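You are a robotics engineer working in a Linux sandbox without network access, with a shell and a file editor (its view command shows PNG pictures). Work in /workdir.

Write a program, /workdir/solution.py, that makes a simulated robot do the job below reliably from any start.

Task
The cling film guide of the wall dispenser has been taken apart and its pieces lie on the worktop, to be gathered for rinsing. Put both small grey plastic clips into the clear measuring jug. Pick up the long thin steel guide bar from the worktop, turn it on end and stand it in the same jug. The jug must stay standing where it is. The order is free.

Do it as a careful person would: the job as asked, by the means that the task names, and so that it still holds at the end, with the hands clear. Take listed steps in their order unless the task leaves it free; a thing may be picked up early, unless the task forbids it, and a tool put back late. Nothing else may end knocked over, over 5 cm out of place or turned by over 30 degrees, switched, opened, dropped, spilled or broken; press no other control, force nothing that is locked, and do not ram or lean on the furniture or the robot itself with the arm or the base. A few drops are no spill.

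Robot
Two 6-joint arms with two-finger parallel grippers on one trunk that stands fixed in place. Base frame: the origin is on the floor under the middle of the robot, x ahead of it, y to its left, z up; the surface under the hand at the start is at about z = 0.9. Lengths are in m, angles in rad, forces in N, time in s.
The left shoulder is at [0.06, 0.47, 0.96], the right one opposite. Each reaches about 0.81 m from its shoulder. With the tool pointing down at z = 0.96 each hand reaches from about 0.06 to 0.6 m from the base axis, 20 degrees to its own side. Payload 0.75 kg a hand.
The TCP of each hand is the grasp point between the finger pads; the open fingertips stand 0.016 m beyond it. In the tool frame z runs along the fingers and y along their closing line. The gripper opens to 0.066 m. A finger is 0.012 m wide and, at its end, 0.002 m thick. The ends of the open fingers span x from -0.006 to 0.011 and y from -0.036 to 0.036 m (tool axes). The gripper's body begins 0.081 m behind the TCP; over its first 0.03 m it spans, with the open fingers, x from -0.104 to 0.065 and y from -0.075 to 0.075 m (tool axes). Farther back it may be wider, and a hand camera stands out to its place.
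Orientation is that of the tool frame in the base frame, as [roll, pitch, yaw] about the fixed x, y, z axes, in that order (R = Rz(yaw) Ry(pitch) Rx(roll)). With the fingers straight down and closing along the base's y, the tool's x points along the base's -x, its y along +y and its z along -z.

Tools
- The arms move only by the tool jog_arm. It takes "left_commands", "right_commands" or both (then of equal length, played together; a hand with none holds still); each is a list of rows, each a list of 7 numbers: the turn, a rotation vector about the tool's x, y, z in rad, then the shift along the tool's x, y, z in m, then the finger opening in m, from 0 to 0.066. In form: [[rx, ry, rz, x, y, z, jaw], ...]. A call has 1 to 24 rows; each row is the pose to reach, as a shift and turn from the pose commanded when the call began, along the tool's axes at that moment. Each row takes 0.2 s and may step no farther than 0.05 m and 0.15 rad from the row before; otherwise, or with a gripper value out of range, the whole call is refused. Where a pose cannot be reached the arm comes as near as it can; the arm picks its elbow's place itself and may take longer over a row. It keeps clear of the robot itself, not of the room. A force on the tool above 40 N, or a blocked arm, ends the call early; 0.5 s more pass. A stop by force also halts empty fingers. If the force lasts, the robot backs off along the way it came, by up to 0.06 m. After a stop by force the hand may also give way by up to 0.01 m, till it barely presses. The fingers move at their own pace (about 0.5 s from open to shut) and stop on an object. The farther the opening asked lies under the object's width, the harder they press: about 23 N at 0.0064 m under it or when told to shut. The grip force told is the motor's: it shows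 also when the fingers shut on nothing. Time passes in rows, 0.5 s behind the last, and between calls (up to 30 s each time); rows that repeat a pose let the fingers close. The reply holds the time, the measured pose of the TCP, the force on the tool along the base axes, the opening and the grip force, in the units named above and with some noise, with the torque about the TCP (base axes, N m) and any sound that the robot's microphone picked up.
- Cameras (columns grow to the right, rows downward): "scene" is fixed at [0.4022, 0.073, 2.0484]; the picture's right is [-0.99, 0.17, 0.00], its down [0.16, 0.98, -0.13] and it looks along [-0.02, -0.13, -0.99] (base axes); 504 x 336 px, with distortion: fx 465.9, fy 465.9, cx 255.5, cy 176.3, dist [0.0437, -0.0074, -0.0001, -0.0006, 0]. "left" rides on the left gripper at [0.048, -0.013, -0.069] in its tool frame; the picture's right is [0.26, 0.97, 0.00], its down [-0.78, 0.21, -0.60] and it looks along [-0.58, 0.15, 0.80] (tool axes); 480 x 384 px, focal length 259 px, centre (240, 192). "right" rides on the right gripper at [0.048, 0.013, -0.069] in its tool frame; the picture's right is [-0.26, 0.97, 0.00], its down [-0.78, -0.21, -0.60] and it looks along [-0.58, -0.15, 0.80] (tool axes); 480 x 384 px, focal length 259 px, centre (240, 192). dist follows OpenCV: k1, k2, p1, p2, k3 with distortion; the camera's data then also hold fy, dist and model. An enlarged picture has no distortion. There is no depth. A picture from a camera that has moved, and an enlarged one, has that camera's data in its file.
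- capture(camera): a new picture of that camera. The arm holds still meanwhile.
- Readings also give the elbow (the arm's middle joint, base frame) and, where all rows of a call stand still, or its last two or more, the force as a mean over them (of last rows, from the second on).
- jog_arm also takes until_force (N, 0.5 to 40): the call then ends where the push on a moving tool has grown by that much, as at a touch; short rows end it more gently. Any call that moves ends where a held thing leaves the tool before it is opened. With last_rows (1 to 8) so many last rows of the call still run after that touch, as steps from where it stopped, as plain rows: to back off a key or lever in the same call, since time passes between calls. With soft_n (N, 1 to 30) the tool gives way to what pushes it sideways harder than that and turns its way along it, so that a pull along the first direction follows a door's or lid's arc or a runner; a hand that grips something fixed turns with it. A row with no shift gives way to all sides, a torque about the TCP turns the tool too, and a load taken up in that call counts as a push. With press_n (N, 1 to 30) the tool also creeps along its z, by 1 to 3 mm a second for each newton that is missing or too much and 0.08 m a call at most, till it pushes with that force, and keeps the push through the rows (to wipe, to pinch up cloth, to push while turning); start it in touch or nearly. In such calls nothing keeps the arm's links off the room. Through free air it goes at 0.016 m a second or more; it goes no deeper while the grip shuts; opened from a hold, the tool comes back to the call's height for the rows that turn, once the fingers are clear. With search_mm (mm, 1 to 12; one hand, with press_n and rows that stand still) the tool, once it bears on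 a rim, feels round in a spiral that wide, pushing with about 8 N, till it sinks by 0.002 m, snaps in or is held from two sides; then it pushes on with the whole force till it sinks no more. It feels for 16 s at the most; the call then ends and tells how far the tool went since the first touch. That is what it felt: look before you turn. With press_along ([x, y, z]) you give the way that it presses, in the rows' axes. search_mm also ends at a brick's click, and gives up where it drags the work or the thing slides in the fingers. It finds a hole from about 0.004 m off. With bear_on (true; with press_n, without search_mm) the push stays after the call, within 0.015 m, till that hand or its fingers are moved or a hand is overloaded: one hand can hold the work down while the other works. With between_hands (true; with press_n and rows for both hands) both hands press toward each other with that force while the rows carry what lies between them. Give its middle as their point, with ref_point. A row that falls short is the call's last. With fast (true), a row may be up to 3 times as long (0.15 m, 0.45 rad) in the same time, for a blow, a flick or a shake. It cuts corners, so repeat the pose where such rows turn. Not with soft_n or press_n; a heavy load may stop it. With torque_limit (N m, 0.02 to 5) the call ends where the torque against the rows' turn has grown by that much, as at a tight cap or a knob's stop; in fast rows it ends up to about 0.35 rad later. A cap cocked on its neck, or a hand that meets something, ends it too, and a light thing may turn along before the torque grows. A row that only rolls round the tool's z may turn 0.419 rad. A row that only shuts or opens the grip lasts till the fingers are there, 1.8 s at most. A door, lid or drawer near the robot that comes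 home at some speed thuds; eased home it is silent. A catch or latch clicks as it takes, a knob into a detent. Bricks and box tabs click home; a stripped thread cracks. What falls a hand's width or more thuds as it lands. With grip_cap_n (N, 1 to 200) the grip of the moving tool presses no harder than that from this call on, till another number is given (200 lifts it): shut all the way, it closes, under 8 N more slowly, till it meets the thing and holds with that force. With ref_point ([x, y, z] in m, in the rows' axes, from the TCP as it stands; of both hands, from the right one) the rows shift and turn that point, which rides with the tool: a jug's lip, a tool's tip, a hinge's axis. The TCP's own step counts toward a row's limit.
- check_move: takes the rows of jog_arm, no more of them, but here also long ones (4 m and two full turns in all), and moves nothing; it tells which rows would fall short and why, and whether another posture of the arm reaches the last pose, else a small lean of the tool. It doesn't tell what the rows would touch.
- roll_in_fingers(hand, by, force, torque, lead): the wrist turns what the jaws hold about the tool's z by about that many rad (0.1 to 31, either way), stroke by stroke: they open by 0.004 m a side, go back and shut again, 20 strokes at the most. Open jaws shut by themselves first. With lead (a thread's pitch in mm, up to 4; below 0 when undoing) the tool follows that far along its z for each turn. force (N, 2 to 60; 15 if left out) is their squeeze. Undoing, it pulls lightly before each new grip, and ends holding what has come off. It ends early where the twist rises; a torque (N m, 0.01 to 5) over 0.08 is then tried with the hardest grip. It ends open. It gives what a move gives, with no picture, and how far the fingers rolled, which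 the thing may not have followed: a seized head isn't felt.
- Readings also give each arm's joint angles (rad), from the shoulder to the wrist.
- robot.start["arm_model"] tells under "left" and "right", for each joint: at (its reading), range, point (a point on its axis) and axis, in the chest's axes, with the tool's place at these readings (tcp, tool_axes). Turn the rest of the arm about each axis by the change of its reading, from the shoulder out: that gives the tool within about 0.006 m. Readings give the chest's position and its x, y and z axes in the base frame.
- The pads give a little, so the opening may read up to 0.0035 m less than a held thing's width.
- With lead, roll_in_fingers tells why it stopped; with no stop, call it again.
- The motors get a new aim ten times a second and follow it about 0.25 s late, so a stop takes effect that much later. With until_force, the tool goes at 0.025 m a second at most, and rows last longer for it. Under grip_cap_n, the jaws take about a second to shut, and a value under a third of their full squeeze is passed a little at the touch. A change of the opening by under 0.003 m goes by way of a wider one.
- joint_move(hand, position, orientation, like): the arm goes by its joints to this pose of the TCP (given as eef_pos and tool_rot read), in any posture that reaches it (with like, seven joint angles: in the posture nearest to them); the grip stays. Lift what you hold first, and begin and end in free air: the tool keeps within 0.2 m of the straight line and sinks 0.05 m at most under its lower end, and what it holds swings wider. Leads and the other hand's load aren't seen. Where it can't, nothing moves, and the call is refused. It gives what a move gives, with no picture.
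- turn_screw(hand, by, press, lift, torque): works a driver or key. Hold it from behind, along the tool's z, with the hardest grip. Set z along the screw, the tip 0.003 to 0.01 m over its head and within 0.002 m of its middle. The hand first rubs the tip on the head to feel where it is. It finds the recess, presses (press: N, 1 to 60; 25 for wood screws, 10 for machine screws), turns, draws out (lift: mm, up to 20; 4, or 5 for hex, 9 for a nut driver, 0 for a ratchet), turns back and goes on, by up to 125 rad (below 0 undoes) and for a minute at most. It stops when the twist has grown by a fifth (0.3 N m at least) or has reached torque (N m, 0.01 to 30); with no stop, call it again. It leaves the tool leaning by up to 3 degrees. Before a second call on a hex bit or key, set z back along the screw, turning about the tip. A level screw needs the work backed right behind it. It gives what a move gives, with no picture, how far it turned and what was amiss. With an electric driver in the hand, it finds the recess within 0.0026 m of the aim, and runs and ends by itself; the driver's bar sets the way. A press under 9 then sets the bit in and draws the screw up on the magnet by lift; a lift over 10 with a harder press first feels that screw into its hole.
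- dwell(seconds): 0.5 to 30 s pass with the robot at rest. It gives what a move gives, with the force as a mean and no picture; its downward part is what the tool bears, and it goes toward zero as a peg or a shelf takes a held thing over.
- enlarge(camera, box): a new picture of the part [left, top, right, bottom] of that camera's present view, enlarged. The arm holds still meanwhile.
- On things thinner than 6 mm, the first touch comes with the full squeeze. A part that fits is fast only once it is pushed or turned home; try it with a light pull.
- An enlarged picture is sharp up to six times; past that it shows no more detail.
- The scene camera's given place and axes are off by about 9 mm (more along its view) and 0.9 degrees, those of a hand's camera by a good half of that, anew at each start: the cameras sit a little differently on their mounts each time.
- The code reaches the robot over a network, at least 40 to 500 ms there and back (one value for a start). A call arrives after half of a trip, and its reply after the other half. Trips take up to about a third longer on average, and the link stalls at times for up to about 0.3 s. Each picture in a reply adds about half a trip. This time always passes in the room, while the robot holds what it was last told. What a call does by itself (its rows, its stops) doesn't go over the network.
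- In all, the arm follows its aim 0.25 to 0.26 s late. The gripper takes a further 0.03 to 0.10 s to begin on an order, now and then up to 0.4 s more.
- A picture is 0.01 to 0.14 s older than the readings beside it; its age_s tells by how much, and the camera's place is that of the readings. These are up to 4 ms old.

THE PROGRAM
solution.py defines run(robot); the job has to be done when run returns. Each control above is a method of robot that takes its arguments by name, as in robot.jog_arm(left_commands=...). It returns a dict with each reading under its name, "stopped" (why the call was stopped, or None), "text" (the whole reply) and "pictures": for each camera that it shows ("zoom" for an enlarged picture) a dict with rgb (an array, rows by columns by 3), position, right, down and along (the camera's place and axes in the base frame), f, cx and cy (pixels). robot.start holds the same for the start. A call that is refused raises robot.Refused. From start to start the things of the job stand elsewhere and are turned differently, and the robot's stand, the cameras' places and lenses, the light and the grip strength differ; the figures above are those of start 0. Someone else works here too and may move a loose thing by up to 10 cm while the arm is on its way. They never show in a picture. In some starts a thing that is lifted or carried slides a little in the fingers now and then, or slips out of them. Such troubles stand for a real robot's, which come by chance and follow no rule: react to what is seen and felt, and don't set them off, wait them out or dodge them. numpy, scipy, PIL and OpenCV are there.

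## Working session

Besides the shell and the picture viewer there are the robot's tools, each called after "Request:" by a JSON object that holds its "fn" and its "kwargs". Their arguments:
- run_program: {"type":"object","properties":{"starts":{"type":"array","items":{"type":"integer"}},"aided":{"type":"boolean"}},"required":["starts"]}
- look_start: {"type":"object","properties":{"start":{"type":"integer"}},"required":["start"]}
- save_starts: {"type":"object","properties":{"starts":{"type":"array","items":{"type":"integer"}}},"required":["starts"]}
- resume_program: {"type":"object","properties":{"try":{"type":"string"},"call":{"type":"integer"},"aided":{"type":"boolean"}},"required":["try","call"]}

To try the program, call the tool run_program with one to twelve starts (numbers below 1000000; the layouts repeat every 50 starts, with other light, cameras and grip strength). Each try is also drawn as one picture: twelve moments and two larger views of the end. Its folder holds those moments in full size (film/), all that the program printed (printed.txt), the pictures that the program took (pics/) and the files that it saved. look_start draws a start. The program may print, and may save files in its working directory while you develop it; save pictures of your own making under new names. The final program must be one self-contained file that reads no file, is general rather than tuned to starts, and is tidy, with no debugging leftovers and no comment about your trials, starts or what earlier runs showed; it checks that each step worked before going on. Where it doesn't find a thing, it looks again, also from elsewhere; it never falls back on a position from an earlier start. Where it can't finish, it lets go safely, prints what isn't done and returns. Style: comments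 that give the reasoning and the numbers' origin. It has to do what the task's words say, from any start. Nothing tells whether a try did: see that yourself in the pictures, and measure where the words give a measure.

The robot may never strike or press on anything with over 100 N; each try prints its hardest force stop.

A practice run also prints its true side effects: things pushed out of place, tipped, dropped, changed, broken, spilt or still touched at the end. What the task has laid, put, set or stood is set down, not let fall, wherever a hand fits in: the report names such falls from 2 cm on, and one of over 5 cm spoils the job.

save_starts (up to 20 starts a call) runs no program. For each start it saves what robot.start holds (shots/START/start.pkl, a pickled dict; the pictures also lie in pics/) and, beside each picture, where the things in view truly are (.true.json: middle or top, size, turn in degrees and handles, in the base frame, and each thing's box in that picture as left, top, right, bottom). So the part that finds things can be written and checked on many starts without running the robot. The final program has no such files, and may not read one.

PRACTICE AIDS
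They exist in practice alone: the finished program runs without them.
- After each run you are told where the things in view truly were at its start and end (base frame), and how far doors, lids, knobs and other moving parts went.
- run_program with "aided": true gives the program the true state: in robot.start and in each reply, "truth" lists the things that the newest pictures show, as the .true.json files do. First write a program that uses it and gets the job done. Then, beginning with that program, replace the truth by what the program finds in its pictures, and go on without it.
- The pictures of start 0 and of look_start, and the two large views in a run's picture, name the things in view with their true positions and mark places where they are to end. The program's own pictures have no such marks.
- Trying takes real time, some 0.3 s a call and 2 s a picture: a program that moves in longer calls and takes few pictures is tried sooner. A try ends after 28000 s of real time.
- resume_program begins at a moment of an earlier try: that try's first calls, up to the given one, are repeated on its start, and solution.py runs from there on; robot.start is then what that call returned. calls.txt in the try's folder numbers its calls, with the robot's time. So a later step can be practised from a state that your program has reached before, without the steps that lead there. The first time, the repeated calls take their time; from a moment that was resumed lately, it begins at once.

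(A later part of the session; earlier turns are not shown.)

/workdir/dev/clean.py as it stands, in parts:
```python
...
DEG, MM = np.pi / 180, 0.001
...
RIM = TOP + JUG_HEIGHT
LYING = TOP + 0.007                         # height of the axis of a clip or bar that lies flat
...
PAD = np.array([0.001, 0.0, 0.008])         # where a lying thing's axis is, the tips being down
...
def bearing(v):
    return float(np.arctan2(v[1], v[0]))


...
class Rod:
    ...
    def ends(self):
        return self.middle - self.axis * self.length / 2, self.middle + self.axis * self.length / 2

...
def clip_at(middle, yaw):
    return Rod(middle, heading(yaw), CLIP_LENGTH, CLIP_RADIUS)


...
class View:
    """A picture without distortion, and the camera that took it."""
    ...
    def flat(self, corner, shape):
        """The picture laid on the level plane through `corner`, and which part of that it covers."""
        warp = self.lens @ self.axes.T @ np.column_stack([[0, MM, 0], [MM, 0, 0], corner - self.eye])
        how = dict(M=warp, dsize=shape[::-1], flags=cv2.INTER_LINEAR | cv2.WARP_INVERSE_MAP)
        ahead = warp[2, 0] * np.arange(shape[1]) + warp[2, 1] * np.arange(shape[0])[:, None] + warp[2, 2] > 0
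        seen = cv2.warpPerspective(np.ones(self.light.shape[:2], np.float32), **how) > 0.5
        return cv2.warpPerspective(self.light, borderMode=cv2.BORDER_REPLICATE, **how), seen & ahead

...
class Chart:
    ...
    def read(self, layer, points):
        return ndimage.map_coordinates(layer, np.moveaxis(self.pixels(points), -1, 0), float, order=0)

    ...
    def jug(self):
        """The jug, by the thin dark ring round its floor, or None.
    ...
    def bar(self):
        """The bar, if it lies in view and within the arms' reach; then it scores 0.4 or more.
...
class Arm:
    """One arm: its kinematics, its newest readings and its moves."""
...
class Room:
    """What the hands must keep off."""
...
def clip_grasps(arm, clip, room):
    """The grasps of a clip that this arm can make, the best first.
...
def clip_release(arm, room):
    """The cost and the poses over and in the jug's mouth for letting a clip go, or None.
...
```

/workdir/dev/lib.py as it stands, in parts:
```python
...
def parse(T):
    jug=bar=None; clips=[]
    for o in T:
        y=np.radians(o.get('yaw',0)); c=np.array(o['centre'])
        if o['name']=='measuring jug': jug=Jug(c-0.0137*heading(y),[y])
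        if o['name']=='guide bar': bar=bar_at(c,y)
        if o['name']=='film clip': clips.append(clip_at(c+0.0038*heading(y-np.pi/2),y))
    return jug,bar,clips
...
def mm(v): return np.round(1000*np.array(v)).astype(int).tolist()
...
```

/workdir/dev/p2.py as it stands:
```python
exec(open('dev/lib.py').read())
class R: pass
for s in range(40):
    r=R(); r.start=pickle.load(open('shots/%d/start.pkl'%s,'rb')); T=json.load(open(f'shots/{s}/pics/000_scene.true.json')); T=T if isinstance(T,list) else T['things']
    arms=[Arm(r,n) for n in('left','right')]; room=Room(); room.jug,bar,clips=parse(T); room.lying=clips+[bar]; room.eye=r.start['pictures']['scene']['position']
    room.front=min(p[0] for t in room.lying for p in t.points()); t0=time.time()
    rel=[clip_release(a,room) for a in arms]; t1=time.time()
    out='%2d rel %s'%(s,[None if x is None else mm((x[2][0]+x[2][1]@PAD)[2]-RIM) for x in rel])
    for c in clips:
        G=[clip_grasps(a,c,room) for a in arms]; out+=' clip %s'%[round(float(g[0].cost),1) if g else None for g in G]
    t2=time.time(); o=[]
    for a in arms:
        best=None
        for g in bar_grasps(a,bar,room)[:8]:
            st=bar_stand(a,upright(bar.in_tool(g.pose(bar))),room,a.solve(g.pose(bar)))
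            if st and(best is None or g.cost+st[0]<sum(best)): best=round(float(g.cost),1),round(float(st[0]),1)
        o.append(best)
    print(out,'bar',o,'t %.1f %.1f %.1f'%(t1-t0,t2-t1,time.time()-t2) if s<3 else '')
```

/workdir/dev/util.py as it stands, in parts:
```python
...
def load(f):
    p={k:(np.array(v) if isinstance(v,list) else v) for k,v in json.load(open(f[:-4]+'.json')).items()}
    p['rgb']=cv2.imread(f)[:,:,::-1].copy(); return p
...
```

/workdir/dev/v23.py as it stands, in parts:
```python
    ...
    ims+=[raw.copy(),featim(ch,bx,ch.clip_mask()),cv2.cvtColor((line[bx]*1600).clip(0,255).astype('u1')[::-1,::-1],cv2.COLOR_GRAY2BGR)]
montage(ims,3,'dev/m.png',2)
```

```bash
cd /workdir && cat src/10_vision.py
```

```text
# ---------------------------------------------------------------- seeing

def blur(picture, sigma):
    return cv2.GaussianBlur(picture.astype(np.float32), (0, 0), sigma)


def disc(radius):
    return cv2.getStructuringElement(cv2.MORPH_ELLIPSE, (2 * radius + 1, 2 * radius + 1))


def grown(mask, radius):
    return cv2.dilate(mask.astype(np.uint8), disc(radius)) > 0


def thick(mask, radius):
    """The parts of a mask that a disc of this radius fits in."""
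    return cv2.morphologyEx(mask.astype(np.uint8), cv2.MORPH_OPEN, disc(radius)) > 0


def large(mask, area):
    """The connected parts of a mask that have at least this many pixels."""
    parts, _ = ndimage.label(mask)
    return mask & (np.bincount(parts.ravel())[parts] >= area)


def shrunk(picture, times):
    return cv2.resize(picture.astype(np.float32), None, fx=1 / times, fy=1 / times,
                      interpolation=cv2.INTER_AREA)


def spread(colours, known, sigma):
    """A smooth field through the known pixels, carried on over the others."""
    total = cv2.resize(blur(shrunk(np.dstack([colours * known[..., None], known]), 4), sigma / 4),
                       known.shape[::-1])
    return total[..., :3] / (total[..., 3:] + 1e-6)


def ringed(layer, radius):
    """How much higher the layer is on a thin ring round each pixel than on both sides of it."""
    off = np.abs(np.hypot(*np.mgrid[-50:51, -50:51]) - radius / MM)
    on, beside = np.exp(-off ** 2 / 2), np.exp(-(off - 4.5) ** 2 / 2)
    return cv2.filter2D(np.float32(layer), -1, on / on.sum() - beside / beside.sum())


def cast(points, eye, height):
    """Where the rays from the eye through the points meet a level plane."""
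    return eye + (points - eye) * (height - eye[2]) / (points[..., 2:] - eye[2])


def circle(radius, height, count=24):
    return np.array([heading(a) * radius + UP * height for a in np.arange(count) * 2 * np.pi / count])


class View:
    """A picture without distortion, and the camera that took it."""

    def __init__(self, picture):
        # As logarithms, brightness and colour cast are mere offsets; the 6 calms the grain in black.
        self.light = np.log(picture["rgb"].astype(np.float32) + 6)
        self.eye = np.array(picture["position"], float)
        self.axes = np.column_stack([picture["right"], picture["down"], picture["along"]])
        self.lens = np.array([[picture["f"], 0, picture["cx"] - 0.5],
                              [0, picture["f"], picture["cy"] - 0.5], [0, 0, 1]])

    def pixels(self, points):
        seen = (points - self.eye) @ self.axes @ self.lens.T
        return seen[..., :2] / seen[..., 2:]

    def flat(self, corner, shape):
        """The picture laid on the level plane through `corner`, and which part of that it covers."""
        warp = self.lens @ self.axes.T @ np.column_stack([[0, MM, 0], [MM, 0, 0], corner - self.eye])
        how = dict(M=warp, dsize=shape[::-1], flags=cv2.INTER_LINEAR | cv2.WARP_INVERSE_MAP)
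        ahead = warp[2, 0] * np.arange(shape[1]) + warp[2, 1] * np.arange(shape[0])[:, None] + warp[2, 2] > 0
        seen = cv2.warpPerspective(np.ones(self.light.shape[:2], np.float32), **how) > 0.5
        return cv2.warpPerspective(self.light, borderMode=cv2.BORDER_REPLICATE, **how), seen & ahead

    def fingertip(self, expected, way, radius):
        """The pixel of a black finger that lies farthest along `way` near the expected one.

        Returns None where the black runs on to the edge of the search, as before a dark ground.
        """
        grey = self.light.mean(axis=2)
        rows, columns = np.nonzero(large(thick(grey < np.percentile(grey, 80) - 0.7, 1), 3000))
        off = np.column_stack([columns, rows]) - expected
        off = off[np.linalg.norm(off, axis=1) < radius]
        if len(off) == 0:
            return None
        ahead = off @ unit(way)
        tip = off[ahead > ahead.max() - 1].mean(axis=0)
        return expected + tip + unit(way) if np.linalg.norm(tip) < 0.85 * radius else None


class Chart:
    """Views from one place, laid flat at the height of lying things, a pixel to the millimetre.

    Rows run along x and columns along y.  Each pixel is told as its difference from the bare
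    worktop there: `shade` in brightness, `blue` and `green` in tint (0.1 is a tenth).
    """

    def __init__(self, views, low, high):
        self.corner, self.eye = np.array([low[0], low[1], LYING]), views[0].eye
        shape = tuple(4 * int(round((high[i] - low[i]) / MM / 4)) for i in (0, 1))
        whole, self.seen = views[0].flat(self.corner, shape)
        light = whole.copy()
        for view in views[1:]:              # enlarged parts: each has an exposure of its own
            part, seen = view.flat(self.corner, shape)
            light[seen] = (part + spread(whole - part, seen & self.seen, 40))[seen]
        if not self.seen.any():
            raise Setback("the camera does not see the worktop")

        # The worktop is the commonest bright colour; then it is followed into light and shadow.
        smooth, colours = blur(light, 1.5), light[self.seen][::7]
        grey = colours.mean(axis=1)
        worktop = np.median(colours[grey >= np.percentile(grey, 85) - 0.5], axis=0)
        for shade, tint, sigma in ((0.45, 0.13, 40), (0.12, 0.05, 30)):
            off = smooth - worktop
            bare = self.seen & (np.abs(off.mean(axis=2)) < shade) & (np.ptp(off, axis=2) < tint)
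            worktop = worktop + spread(light - worktop, bare, sigma)
        self.shade = blur((light - worktop).mean(axis=2), 0.7)
        red, green, blue = cv2.split(blur(light - worktop, 1.0))
        self.blue, self.green = blue - (red + green) / 2, green - (red + blue) / 2
        # The robot is black, under half as bright as the worktop; nothing shows behind it.  The
        # inside of an upturned clip is as dark, but even two of them cover under 1000 pixels.
        self.black = large(thick(self.shade < -0.75, 2), 1000)
        self.open = self.seen & ~grown(self.black | ~self.seen, 3)

    def spot(self, pixels):
        return self.corner + np.insert(np.asarray(pixels, float) * MM, 2, 0, axis=-1)

    def pixels(self, points):
        return (cast(points, self.eye, LYING) - self.corner)[..., :2] / MM

    def read(self, layer, points):
        return ndimage.map_coordinates(layer, np.moveaxis(self.pixels(points), -1, 0), float, order=0)

    def covered(self, points):
        """Mask of what a convex thing with these points hides."""
        mask = np.zeros(self.seen.shape, np.uint8)
        cv2.fillConvexPoly(mask, cv2.convexHull(self.pixels(points)[:, ::-1].round().astype(np.int32)), 1)
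        return mask > 0

    # ---- clips

    def clip_mask(self):
        """The clips' grey plastic is 0.1 bluer than the worktop, the blue crockery far more so."""
        crockery = grown(thick((self.blue > 0.22) & ~self.black, 1), 6)
        return thick(self.seen & (self.blue > 0.045) & ~self.black & ~crockery, 2)

    def clips(self):
        """The clips in view, the surest first."""
        parts, _ = ndimage.label(self.clip_mask())
        found = []
        for index, box in enumerate(ndimage.find_objects(parts), 1):
            box = tuple(slice(max(0, side.start - 12), side.stop + 12) for side in box)
            part, blue = parts[box] == index, self.blue[box]
            around = grown(part, 10) & ~grown(part, 4) & self.open[box] & (parts[box] == 0)
            # A clip covers 500 pixels when it lies, 200 on end; a bluish shadow has no clear edge.
            if not 150 < part.sum() < 1600 or around.sum() < 50:
                continue
            ground = np.median(blue[around])
            if np.median(blue[part]) < ground + 0.05 or np.percentile(blue[part], 95) > ground + 0.17:
                continue
            points = self.spot(np.argwhere(part) + [box[0].start, box[1].start])
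            fits = [self.fit_clip(points)]
            if fits[0][1] > 0.002 and part.sum() > 700:     # two that touch
                rel = points - points.mean(axis=0)
                side = rel @ np.linalg.svd(rel, full_matrices=False)[2][0] > 0
                fits = [self.fit_clip(points[half]) for half in (side, ~side)]
            found += fits
        # A whole clip fits its outline to 0.0015 m, or to 0.003 where the view is 45 degrees
        # aslant and goes into its mouth; one that is partly hidden fits worse.
        return [clip for clip, misfit in sorted(found, key=lambda fit: fit[1])
                if misfit < (0.0028 if unit(self.eye - clip.middle)[2] > np.cos(38 * DEG) else 0.004)]

    def fit_clip(self, points):
        """The clip, lying or on end, whose outline reaches as far as these points; and the misfit."""
        ways, middle = circle(1.0, 0.0), points.mean(axis=0)
        on_end = np.vstack([circle(CLIP_RADIUS, end * CLIP_LENGTH / 2) for end in (-1, 1)])
        lying = np.maximum(on_end[:, ::-1], [-1, -1, TOP - LYING])
        shapes = [(heading(yaw), lying @ turn(2, yaw).T) for yaw in np.arange(0, 180, 3) * DEG]
        shapes.append((UP, on_end + UP * (TOP + CLIP_LENGTH / 2 - LYING)))
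        reach, fits = (points @ ways.T).max(axis=0), []
        for axis, shape in shapes:
            miss = reach - (cast(middle + shape, self.eye, LYING) @ ways.T).max(axis=0)
            shift = 2 * miss @ ways / len(ways)
            rest = miss - ways @ shift
            fits.append((Rod(middle + shift, axis, CLIP_LENGTH, CLIP_RADIUS),
                         rest.std() + 0.3 * abs(rest.mean()) + 0.0005 * axis[2]))
        return min(fits, key=lambda fit: fit[1])

    def clips_in(self, jug):
        """How many clips are in the jug; a patch well over one clip's area is two that touch.

        One on end may show only as a thin blue ring: that scores 0.03, the jug's floor 0.013.
        """
        mask = self.clip_mask() & grown(self.covered(jug.foot + circle(JUG_FOOT, 0.0)), 30)
        parts, count = ndimage.label(mask)
        patches = [self.spot(np.argwhere(parts == index + 1)) for index in range(count)]
        areas = np.array([len(patch) for patch in patches if JUG_FOOT + 0.002 > np.linalg.norm(
            level(cast(patch.mean(axis=0), self.eye, TOP + 0.012) - jug.foot))])
        floor = self.covered(jug.foot + circle(JUG_FOOT, CLIP_LENGTH)) & ~grown(large(mask, 80), 7)
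        rings = ringed(self.blue * ~grown(large(mask, 80), 3), CLIP_RADIUS - 0.0007)
        on_end = ndimage.label(grown(floor & (rings > 0.02), 4))[1]
        return min(2, int((areas >= 80).sum() + (areas > 700).sum() + on_end))

    # ---- jug

    def jug(self):
        """The jug, by the thin dark ring round its floor, or None.

        The ring is 0.2 darker than its sides, the worktop's speckles far less; a whole ring
        scores 0.1, and nothing else over 0.035.  Round fruit has an edge as well, but is coloured.
        The camera's errors of height and lens change its size by up to 3 per cent.
        """
        line = np.minimum(cv2.morphologyEx(self.shade, cv2.MORPH_BLACKHAT, disc(3)), 0.15) * self.open
        plain = cv2.blur(np.float32(np.hypot(self.blue, self.green) > 0.25), (61, 61)) < 0.2
        score = np.max([ringed(line, JUG_RING * size) for size in np.linspace(0.95, 1.05, 6)], axis=0) * plain
        best = np.unravel_index(score.argmax(), score.shape)
        shown = self.read(self.open, self.spot(best) + circle(JUG_RING, 0.0)).mean()
        if score[best] < max(0.035, 0.05 * shown):
            return None
        foot = level(cast(self.spot(best), self.eye, TOP + JUG_FLOOR / 2)) + TOP * UP
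        return Jug(foot, self.handles(foot))

    def behind_jug(self, foot):
        return self.covered(foot + np.vstack([circle(JUG_FOOT, 0.0), circle(JUG_RIM, JUG_HEIGHT)]))

    def handles(self, foot):
        """The directions in which the handle may point: its clear plastic is 0.012 greener than
        what lies beside it.  Where it would be hidden, the picture speaks neither for nor against.
        """
        plain = self.open & ~grown(self.behind_jug(foot), 4) & (np.abs(self.green) < 0.03)
        line = np.vstack([np.linspace(a, b, 12) for a, b in zip(HANDLE, HANDLE[1:])])
        angles = np.arange(0, 360, 6) * DEG
        points = np.array([[foot + line @ turn(2, angle + side * DEG).T for side in (0, -20, 20)]
                           for angle in angles])
        shown, green = self.read(plain, points) > 0.99, self.read(blur(self.green, 2), points)
        beside = (green * shown)[:, 1:].sum(axis=1) / np.maximum(1, shown[:, 1:].sum(axis=1))
        votes = (np.clip(green[:, 0] - beside, 0, 0.01) - 0.004) * shown[:, 0]
        score = votes.sum(axis=1)
        return angles[score > score.max() - 0.025]

    # ---- bar

    def streaks(self):
        """The direction of the streaks at each pixel, as a complex number at twice their angle.

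        Steel mirrors the room as streaks along its length.  With the angle doubled, both sides
        of a streak add up, while the worktop's speckles cancel.
        """
        slope = (cv2.Sobel(self.shade, -1, 0, 1) + 1j * cv2.Sobel(self.shade, -1, 1, 0)) / 8
        size = np.abs(slope) + 1e-9
        return -np.minimum(size / 0.05, 1) * (slope / size) ** 2 * self.open

    def band(self, yaws, length, ends, step, allowed):
        """The best place for a streaky band as wide as the bar: its score, middle and yaw.

        Streaks beside the band (the foil roll, the drawers' handles) count against it, and with
        `ends` also those that run on past it (the worktop's edge).  `step` is the search's grid
        in pixels, `allowed` a mask for the middle.
        """
        streaks = self.streaks()
        cosine, sine = shrunk(streaks.real, step), shrunk(streaks.imag, step)
        half = int((length / 2 + 0.045) / MM / step)
        x, y = np.mgrid[-half:half + 1, -half:half + 1] * MM * step
        allowed = shrunk(allowed, step) > 0.5
        best = -1.0, None, None
        for yaw in yaws:
            along, across = np.abs(x * np.cos(yaw) + y * np.sin(yaw)), np.abs(y * np.cos(yaw) - x * np.sin(yaw))
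            strip = np.clip((0.011 - across) / 0.006, 0, 1)
            inside, past = strip * (along < length / 2), strip * (np.abs(along - length / 2 - 0.022) < 0.02)
            beside = (np.abs(across - 0.023) < 0.007) & (along < length / 2)
            kernel = (inside - ends * past) / inside.sum() - 1.5 * beside / beside.sum()
            score = cv2.filter2D(cosine * np.cos(2 * yaw) + sine * np.sin(2 * yaw), -1, kernel,
                                 borderType=cv2.BORDER_CONSTANT) * allowed
            at = np.unravel_index(score.argmax(), score.shape)
            if score[at] > best[0]:
                best = score[at], self.spot((np.array(at) + 0.5) * step - 0.5), yaw
        return best

    def bar(self):
        """The bar, if it lies in view and within the arms' reach; then it scores 0.4 or more.

        A stretch of the worktop's edge may come near that, but has no two ends of its own.
        """
        allowed, found = np.zeros(self.seen.shape, bool), []
        allowed[:int((0.75 - self.corner[0]) / MM)] = True
        while len(found) < 3 and not (found and sum(self.bar_ends(found[-1])) == 2):
            score, middle, yaw = self.band(np.arange(0, 180, 1.5) * DEG, BAR_LENGTH, 2.0, 2, allowed)
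            if score < 0.3:
                break
            found.append(bar_at(middle, yaw))
            allowed &= ~grown(self.covered(found[-1].points()), 20)
        return max(found, key=lambda bar: sum(self.bar_ends(bar)), default=None)

    def bar_ends(self, bar):
        """For each end of a lying bar that is in view, whether the streaks do stop there.

        At a true end they drop by 0.45 or more; 0.03 m off it, by 0.15 at most.
        """
        along = (self.streaks() * np.exp(-2j * bearing(bar.axis))).real
        patch = np.array([bar.axis * a + np.cross(UP, bar.axis) * b for a, b in
                          product(np.arange(-10, 11) * MM, np.arange(-8, 9) * MM)])
        stops = []
        for way in (-bar.axis, bar.axis):
            inside, past = (bar.middle + way * (BAR_LENGTH / 2 + out) + patch for out in (-0.016, 0.016))
            if self.read(self.open, np.vstack([inside, past])).mean() > 0.9:
                stops.append(self.read(along, inside).mean() - max(0, self.read(along, past).mean()) > 0.25)
        return stops

    def bar_near(self, bar, point):
        """The bar as a hand sees it: a stretch near `point` tells its side and yaw, or None."""
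        x, y = np.ogrid[:self.seen.shape[0], :self.seen.shape[1]]
        row, column = self.pixels(point)
        yaws = bearing(bar.axis) + np.arange(-18, 19) * DEG
        score, middle, yaw = self.band(yaws, 0.14, 0.0, 1, np.hypot(x - row, y - column) < 55)
        if score < 0.25:
            return None
        axis = heading(yaw)
        return bar_at(middle + axis * ((point - middle) @ axis + (bar.middle - point) @ bar.axis), yaw)

    def changed(self, earlier, near):
        """How surely (0 to 1) each pixel near a point shows a thing that the earlier chart lacks.

        Upright, the bar mirrors the worktop and hardly stands out.  But the worktop's speckles
        cancel between two pictures, down to the camera's grain, except where it hides them: there
        three times as much is left, and more.  Only fine detail counts, as shadows are soft.
        """
        both = self.open & earlier.open
        step = self.shade - earlier.shade
        fine = blur(np.abs(step - blur(step, 2.5)), 1.7) + 1e-4
        grain = np.percentile(fine[self.covered(near + circle(0.08, 0.0))], 30)
        return np.where(both, np.clip(np.log2(fine / grain / 1.8), 0, 1), 0.5)

    def bare(self, jug):
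        """Distance of each pixel from anything but bare worktop."""
        busy = ~self.open | (np.abs(blur(self.shade, 1.5)) > 0.15) | self.covered(jug.foot + circle(JUG_FOOT, 0.0))
        return ndimage.distance_transform_edt(~busy) * MM

    def held_foot(self, bar, jug, earlier):
        """Where the foot of the held bar is, taking its height as expected; None if unseen.

        It is sought as the round end of a band of changed pixels that comes from the hand.  Only
        bare worktop has a vote: where there is contrast, the arm's shadow makes changes too.
        """
        foot = bar.ends()[0]
        at = self.pixels(foot)
        radius = BAR_RADIUS / MM * (self.eye[2] - LYING) / (self.eye[2] - foot[2])
        toward = self.pixels(bar.middle) - at
        bare = earlier.bare(jug)
        vote = (2 * self.changed(earlier, foot) - 1) * (bare > 0.004)
        grid = np.moveaxis(np.mgrid[-50:51, -50:51], 0, -1).astype(float)
        x, y = np.ogrid[:vote.shape[0], :vote.shape[1]]
        off = np.hypot(x - at[0], y - at[1])
        best = 0.0, None
        for angle in bearing(toward) + np.linspace(-1, 1, 13) * np.arctan2(50, np.linalg.norm(toward)):
            way = heading(angle)[:2]
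            out = off_segment(grid, np.zeros(2), 40 * way) - radius - 2
            inside, around = out < 0, (out > 3) & (out < 12) & (grid @ way < 20)
            score = cv2.filter2D(vote.astype(np.float32), -1, inside / inside.sum() - around / around.sum())
            score = (score / 2 - 0.1 * (off / 70) ** 2) * (off < 80)
            if score.max() > best[0]:
                best = score.max(), np.unravel_index(score.argmax(), score.shape)
        if best[0] < 0.6 or bare[best[1]] < 0.016:          # the bar may run on unseen from there
            return None
        return cast(self.spot(best[1]), self.eye, foot[2])

    def leaning_bar(self, jug, earlier):
        """The bar if it stands in the jug, its foot at one wall and its side on the rim opposite."""
        changed, best = blur(self.changed(earlier, jug.foot), 2), (0.0, None)
        for azimuth, lean, aside in product(np.arange(0, 360, 3) * DEG, (27, 32, 37), (-0.012, 0, 0.012)):
            bar = bar_in(jug, azimuth, lean * DEG, aside)
            points = bar.points()[4:]       # the foot is dimmed by the jug
            shown = self.read(self.open, points)
            spacing = np.linalg.norm(np.diff(self.pixels(points), axis=0), axis=1).mean() * MM
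            score = ((self.read(changed, points) - 0.6) * shown).sum() * spacing
            if score > best[0]:
                best = score, bar
        # Even leaning toward the camera, it shows over 0.08 m; that scores 0.03.
        return best[1] if best[0] > 0.02 else None

    # ---- everything else

    def clutter(self):
        """A function for the distance of points from the crockery and food, which are coloured."""
        coloured = large(self.open & (np.hypot(self.blue, self.green) > 0.25), 200)
        away = ndimage.distance_transform_edt(~coloured) * MM

        def gap(points):
            at = self.pixels(points * [1, 1, 0] + (CLUTTER - 0.02) * UP).astype(int)
            rows, columns = np.clip(at, 0, np.array(away.shape) - 1).T
            return np.hypot(away[rows, columns], np.maximum(0, points[:, 2] - CLUTTER))
        return gap


class Overhead:
    """The scene camera.  Enlarged three times, it has about a pixel to the millimetre."""

    def __init__(self, robot):
        self.robot = robot
        self.size = np.array(robot.start["pictures"]["scene"]["rgb"].shape[1::-1])
        self.shift = np.zeros(3)            # brings what it sees to where the hands find it

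    def view(self, low, high):
        box = [int(round(v)) for v in (*low, *high)]
        view = View(self.robot.enlarge(camera="scene", box=box)["pictures"]["zoom"])
        view.eye += self.shift
        return view

    def chart(self, points=None):
        """The worktop: the whole picture, and those ninths of it enlarged that hold the points."""
        if points is None:
            points = np.array(list(product(*(np.linspace(a, b, 12)[1:-1] for a, b in zip(*AREA)), [TOP])))
        views = [self.view((0, 0), self.size)]
        at = np.clip(views[0].pixels(points), 0, self.size)
        for corner in product((0.0, 0.32, 0.64), repeat=2):
            low, high = self.size * corner, self.size * np.add(corner, 0.36)
            if np.all((at >= low) & (at <= high), axis=1).any():
                views.append(self.view(low, high))
        return Chart(views, *AREA)
```

```bash
cd /workdir && cat runs/017_start39/notes.txt | cut -c1-260; cat > dev/p6.py <<'EOF'
exec(open('dev/lib.py').read())
class R: pass
s=int(sys.argv[1])
r=R(); r.start=pickle.load(open('shots/%d/start.pkl'%s,'rb')); T=json.load(open(f'shots/{s}/pics/000_scene.true.json')); T=T if isinstance(T,list) else T['things']
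arms=[Arm(r,n) for n in('left','right')]; room=Room(); room.jug,bar,clips=parse(T); room.lying=clips+[bar]; room.eye=r.start['pictures']['scene']['position']
print([a.shoulder for a in arms], arms[0].upper, arms[0].fore, arms[0].hand, np.round(arms[0].range,2).tolist())
print(mm(room.jug.foot),[ (mm(c.middle),round(np.degrees(bearing(c.axis)))) for c in clips],mm(bar.ends()))
rel=[clip_release(a,room) for a in arms]; print([None if x is None else (round(x[0],1),mm((x[2][0]+x[2][1]@PAD)[2]-RIM)) for x in rel])
room.lying=[]
for x in np.arange(0.40,0.56,0.02):
    row=''
    for y in np.arange(-0.12,0.18,0.03):
        b=[]
        for a in arms:
            best=9.9
            for yaw in (0,45,90,135):
                G=clip_grasps(a,clip_at([x,y,LYING],yaw*DEG),room)
                if G: best=min(best,G[0].cost)
            b.append(best)
        row+=' %3.1f/%3.1f'%tuple(b)
    print('%.2f'%x,row)
for o in T: print(o['name'],o['centre'],o.get('size'))
EOF
time python dev/p6.py 39
```

```text
 10 SURVEY jug [663, -145] [-13, 13] bar [436, -118] [-12, 13] clips [[502, -37], [440, 166]] true [[515, -51, 907]] shift [0, 0] in 0 standing False
 10 TAKE clip right [502, -37] [  0. -22.   0.] 0.0 0.038 cost 1.5
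 12   sight shift [14, -15] off(tool) [22, 17] h 92 ang 3
 16   sight shift [-1, 1] off(tool) [-1, -2] h 29 ang 0
 19   touch True over lowest 16
 20   sight shift [0, 1] off(tool) [-1, -4] h 1 ang 1
 24   width 0.0156
 24 PUT_IN_JUG
 37   ! heard: thud
 51 SURVEY jug [672, -156] [-4, 2] bar [446, -128] [-2, 3] clips [[449, 155]] true [[658, -196, 910]] shift [9, -11] in 1 standing False
 51 TAKE bar right [446, -128] [180.  25.   0.] -0.03 0.038 cost 0.1
 53   sight shift [1, 0] off(tool) [-35, -3] h 93 ang 3
 56   sight shift [2, 0] off(tool) [0, -3] h 29 ang 5
 60   touch True over lowest 18
 61   sight shift [-3, 0] off(tool) [1, 1] h 3 ang 4
 68   width 0.0127
 68 STAND_IN_JUG
 79   foot seen off [2, 5] true off [-2, 5, 2]
 92   touch True over lowest 31
 93   AT FLOOR foot(side,lat,z) [-15, 2, 4] rim r 31 lean 18
108 SURVEY jug [671, -156] [-3, 2] bar None None clips [[449, 155]] true [[453, 150, 907], [657, -196, 910]] shift [9, -11] in 1 standing True
[array([0.0601, 0.4699, 0.96  ]), array([ 0.0601, -0.4701,  0.96  ])] 0.30585318373363385 0.3000054166177671 0.1998065064005674 [[-3.05, 3.05], [-1.82, 1.22], [0.03, 3.11], [-3.05, 3.05], [-1.83, 2.2], [-3.05, 3.05]]
[676, -158, 900] [([515, -51, 907], -110)] [[438, -314, 907], [458, 52, 907]]
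[None, (np.float64(0.5), 15)]
0.40  3.8/0.0 2.8/0.0 1.5/0.4 1.4/0.4 0.4/0.4 0.4/1.4 0.4/1.5 0.0/2.8 0.0/3.8 0.0/9.9
0.42  9.9/0.0 2.8/0.0 1.5/0.4 1.5/0.4 1.4/1.4 0.4/1.5 0.4/1.5 0.0/2.8 0.0/9.9 0.0/9.9
0.44  9.9/0.0 3.8/0.4 2.8/0.4 1.5/0.4 1.4/1.4 0.4/1.5 0.4/2.8 0.4/3.8 0.0/9.9 0.0/9.9
0.46  9.9/0.4 9.9/0.4 2.8/0.4 1.5/1.4 1.5/1.5 1.4/1.5 0.4/2.8 0.4/9.9 0.4/9.9 0.0/9.9
0.48  9.9/0.4 9.9/0.4 2.7/0.4 2.7/1.4 1.5/1.5 1.4/2.7 0.4/2.7 0.4/9.9 0.4/9.9 0.2/9.9
0.50  9.9/0.4 9.9/0.4 9.9/1.4 2.7/1.4 1.5/1.5 1.4/2.7 1.4/9.9 0.4/9.9 0.4/9.9 0.4/9.9
0.52  9.9/0.4 9.9/1.4 9.9/1.5 3.7/1.5 2.7/2.7 1.5/5.0 1.5/9.9 1.4/9.9 0.4/9.9 0.4/9.9
0.54  9.9/1.5 9.9/1.5 9.9/1.5 9.9/2.7 2.7/2.7 2.7/9.9 1.5/9.9 1.5/9.9 1.4/9.9 0.4/9.9
0.56  9.9/2.0 9.9/2.5 9.9/2.5 9.9/2.7 9.9/9.9 2.7/9.9 2.5/9.9 1.5/9.9 1.5/9.9 1.4/9.9
measuring jug [0.687, -0.15, 0.972] [0.173, 0.12, 0.145]
film clip [0.519, -0.052, 0.907] [0.03, 0.009, 0.015]
guide bar [0.448, -0.131, 0.907] [0.367, 0.014, 0.014]
film clip's sprung half [0.457, 0.145, 0.908] None
real	1m0.343s
user	1m0.211s
sys	0m0.104s
```

View /workdir/shots/39/pics/000_scene.png

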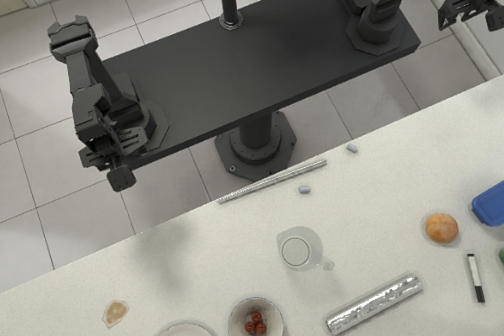

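```bash
cd /workdir && cat dev/mont.py; cat dev/util.py | head -40; cat > dev/v26.py <<'EOF'
exec(open('dev/lib.py').read())
ims=[]
for s in range(40):
    st=pickle.load(open('shots/%d/start.pkl'%s,'rb')); v=View(st['pictures']['scene'])
    im,seen=v.flat(np.array([0.14,-0.45,LYING]),(460,900)); im=((np.exp(im)-6)*seen[...,None]).clip(0,255).astype('u1')
    im=cv2.resize(im,None,fx=0.3,fy=0.3,interpolation=cv2.INTER_AREA)[::-1,::-1].copy()
    cv2.putText(im,str(s),(3,14),0,0.5,(255,0,0),1); ims.append(im)
M=np.vstack([np.hstack(ims[i:i+5]) for i in range(0,40,5)])
cv2.imwrite('dev/m.png',M[...,::-1])
EOF
python dev/v26.py
```

```text
import sys, cv2, numpy as np
def montage(files, cols, out, scale=1.0, labels=None):
    ims=[cv2.imread(f) if isinstance(f,str) else f for f in files]
    h=max(i.shape[0] for i in ims); w=max(i.shape[1] for i in ims)
    rows=(len(ims)+cols-1)//cols
    M=np.zeros((rows*h,cols*w,3),np.uint8)
    for k,i in enumerate(ims):
        i=i.copy()
        if labels: cv2.putText(i,str(labels[k]),(4,16),0,0.55,(0,0,255),2)
        M[(k//cols)*h:(k//cols)*h+i.shape[0],(k%cols)*w:(k%cols)*w+i.shape[1]]=i
    if scale!=1: M=cv2.resize(M,None,fx=scale,fy=scale,interpolation=cv2.INTER_AREA if scale<1 else cv2.INTER_CUBIC)
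    cv2.imwrite(out,M)
if __name__=='__main__':
    import os
    montage(sys.argv[4:],int(sys.argv[2]),sys.argv[1],float(sys.argv[3]),[os.path.basename(f)[:-4] for f in sys.argv[4:]])
import json, cv2, numpy as np, glob, os, pickle
from scipy.spatial.transform import Rotation as Rot
def load(f):
    p={k:(np.array(v) if isinstance(v,list) else v) for k,v in json.load(open(f[:-4]+'.json')).items()}
    p['rgb']=cv2.imread(f)[:,:,::-1].copy(); return p
def axes(p): return np.column_stack([p['right'],p['down'],p['along']])
def onplane(p,uv,z):
    uv=np.atleast_2d(uv); d=np.column_stack([(uv[:,0]-p['cx'])/p['f'],(uv[:,1]-p['cy'])/p['f'],np.ones(len(uv))])@axes(p).T
    return p['position']+d*((z-p['position'][2])/d[:,2])[:,None]
def ortho(p,x0,x1,y0,y1,res,z=0.9):
    X,Y=np.meshgrid(np.arange(x0,x1,res),np.arange(y0,y1,res),indexing='ij')
    c=(np.stack([X,Y,np.full_like(X,z)],-1)-p['position'])@axes(p)
    u=p['cx']+p['f']*c[...,0]/c[...,2]; v=p['cy']+p['f']*c[...,1]/c[...,2]
    ok=(c[...,2]>0)&(u>0)&(v>0)&(u<p['rgb'].shape[1]-1)&(v<p['rgb'].shape[0]-1)
    return cv2.remap(p['rgb'],u.astype('f4'),v.astype('f4'),cv2.INTER_LINEAR)*ok[...,None].astype('u1'),ok
def run_pics(run):
    """list of (index, tag, picture dict with rgb, reply, last arm reply)"""
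    L=pickle.load(open(f'/workdir/runs/{run}/log.pkl','rb'))
    files=sorted(f for f in glob.glob(f'/workdir/runs/{run}/pics/*.png') if not os.path.basename(f).startswith('000'))
    out=[]; k=0; last=L[0][2]
    for i,(n,kw,r,tag) in enumerate(L):
        if 'left_eef_pos' in r: last=r
        if i==0: continue
        for c,p in r.get('pictures',{}).items():
            p=dict(p); p['file']=files[k]; k+=1
            p['rgb']=cv2.imread(p['file'])[:,:,::-1].copy()
            out.append((i,tag,p,r,last))
    return L,out
```

View /workdir/dev/m.png

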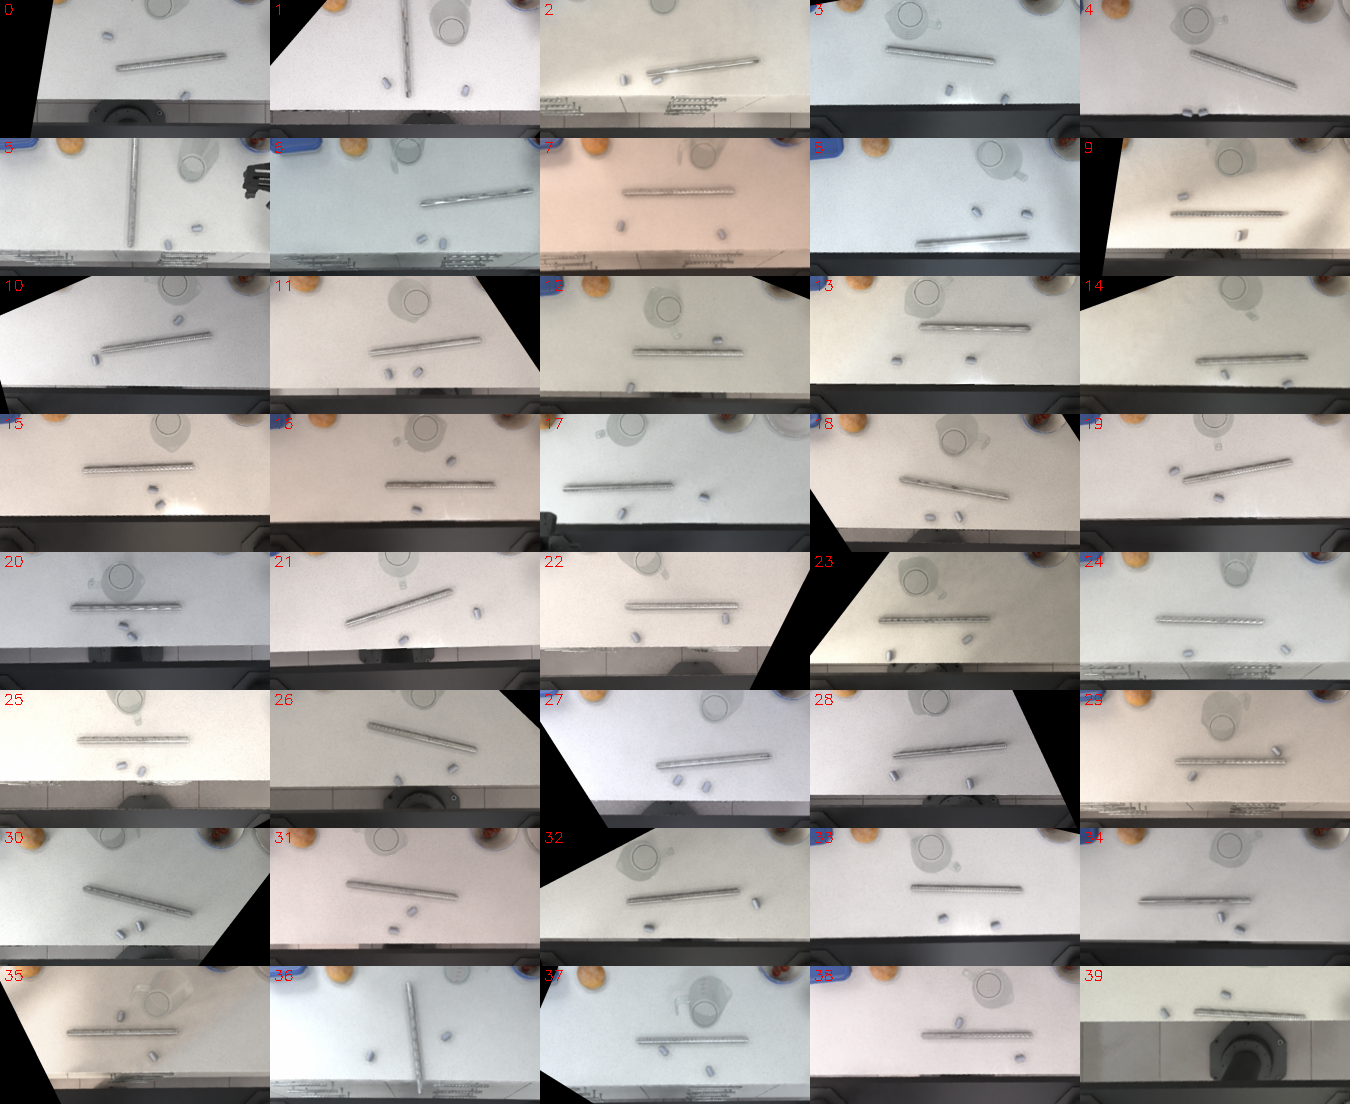

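```bash
cd /workdir && time python dev/p2.py | sed 's/np.float64//g'
```

```text
 0 rel [35, 10] clip [1.1, None] clip [3.8, 0.1] bar [None, (0.1, 1.1)] t 0.5 0.5 0.2
 1 rel [30, -20] clip [0.2, 0.4] clip [None, 0.1] bar [None, (0.1, 1.1)] t 1.0 0.8 0.3
 2 rel [15, 25] clip [0.1, None] clip [4.2, 5.2] bar [(0.1, 1.4), (0.8, 2.3)] t 0.5 0.8 0.2
 3 rel [-10, 35] clip [0.5, 0.1] bar [(4.2, 1.2), None] 
 4 rel [0, 20] clip [0.1, 0.4] clip [0.0, 0.4] bar [(0.7, 1.1), (0.7, 1.3)] 
 5 rel [None, -20] clip [3.6, 0.1] clip [None, 0.1] bar [None, (0.1, 1.1)] 
 6 rel [15, 15] clip [0.4, 0.1] clip [3.6, 0.1] bar [None, (0.2, 0.9)] 
 7 rel [25, 0] clip [0.1, None] bar [None, (5.2, 1.3)] 
 8 rel [None, -10] clip [5.3, 0.0] clip [None, 0.1] bar [None, (0.1, 1.0)] 
 9 rel [15, 5] clip [0.1, 5.3] clip [1.5, 0.1] bar [(0.1, 2.0), (0.1, 1.1)] 
10 rel [None, 0] clip [0.2, 5.7] clip [None, 2.4] bar [None, (0.1, 1.1)] 
11 rel [15, 0] clip [0.2, 0.5] clip [0.4, 0.1] bar [(0.7, 1.2), (0.1, 1.1)] 
12 rel [0, 10] clip [0.1, 5.0] clip [None, 0.5] bar [(3.0, 1.1), (0.7, 1.0)] 
13 rel [5, 15] clip [1.5, 0.1] bar [(3.2, 1.1), (0.8, 1.2)] 
14 rel [20, 5] clip [1.2, 0.1] clip [None, 0.1] bar [(1.3, 1.4), (0.1, 1.0)] 
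15 rel [25, -5] clip [1.4, 0.1] clip [0.4, 0.1] bar [None, (1.7, 1.2)] 
16 rel [25, 0] clip [None, 2.0] bar [None, (0.1, 1.0)] 
17 rel [-10, None] clip [0.1, None] clip [1.4, 0.0] bar [(0.1, 1.0), None] 
18 rel [10, 5] clip [1.2, 0.1] clip [0.1, 0.4] bar [(0.7, 1.5), (0.1, 1.1)] 
19 rel [15, 15] clip [0.0, None] clip [0.5, 0.0] bar [(0.7, 1.2), (0.1, 1.1)] 
20 rel [5, 10] clip [0.5, 0.0] clip [0.9, 0.8] bar [(4.4, 1.1), (2.7, 1.1)] 
21 rel [20, 20] clip [0.4, 0.1] clip [None, 0.0] bar [(0.7, 1.4), (2.9, 2.2)] 
22 rel [5, 35] clip [0.2, 2.5] clip [None, 0.1] bar [(2.3, 1.0), (0.8, 3.2)] 
23 rel [-10, 30] clip [0.1, None] clip [0.4, 0.1] bar [(4.1, 1.3), None] 
24 rel [20, 5] clip [0.0, 1.4] clip [None, 0.0] bar [(0.7, 1.6), (0.6, 1.3)] 
25 rel [10, 15] clip [0.0, 1.4] clip [0.4, 0.2] bar [(2.2, 1.1), (3.6, 1.5)] 
26 rel [25, 10] clip [0.2, 0.4] clip [None, 0.1] bar [None, (0.1, 1.6)] 
27 rel [25, -10] clip [1.4, 0.2] clip [0.3, 0.1] bar [None, (0.1, 1.0)] 
28 rel [10, 15] clip [0.2, 5.0] clip [2.7, 0.1] bar [(0.1, 1.2), (0.1, 2.4)] 
29 rel [5, 0] clip [0.3, 3.8] clip [None, 0.7] bar [(4.9, 1.1), (1.1, 1.4)] 
30 rel [15, 25] clip [0.1, 0.4] clip [1.2, 0.1] bar [(0.1, 1.2), None] 
31 rel [10, 20] clip [0.1, 0.4] clip [0.4, 0.1] bar [(0.1, 1.1), (0.7, 1.3)] 
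32 rel [-10, 20] clip [0.1, 1.4] clip [None, 0.0] bar [(2.1, 1.1), (0.8, 1.3)] 
33 rel [0, 20] clip [0.0, 0.5] clip [2.7, 0.1] bar [(2.8, 1.1), (0.1, 1.1)] 
34 rel [20, 5] clip [1.1, 0.1] clip [1.4, 0.0] bar [(0.7, 1.3), (0.1, 1.2)] 
35 rel [10, -10] clip [3.5, None] clip [1.1, 0.1] bar [(0.1, 1.7), (6.1, 1.0)] 
36 rel [None, -5] clip [0.1, 4.0] clip [3.8, 0.1] bar [None, (0.1, 1.1)] 
37 rel [15, -15] clip [1.4, 1.0] clip [4.0, 0.1] bar [(2.9, 1.5), (8.6, 1.1)] 
38 rel [25, -10] clip [1.5, 1.4] clip [None, 0.1] bar [None, (0.1, 1.1)] 
39 rel [None, 15] clip [None, 1.5] bar [None, (0.1, 1.1)] 
real	1m55.426s
user	1m21.290s
sys	0m0.458s
```

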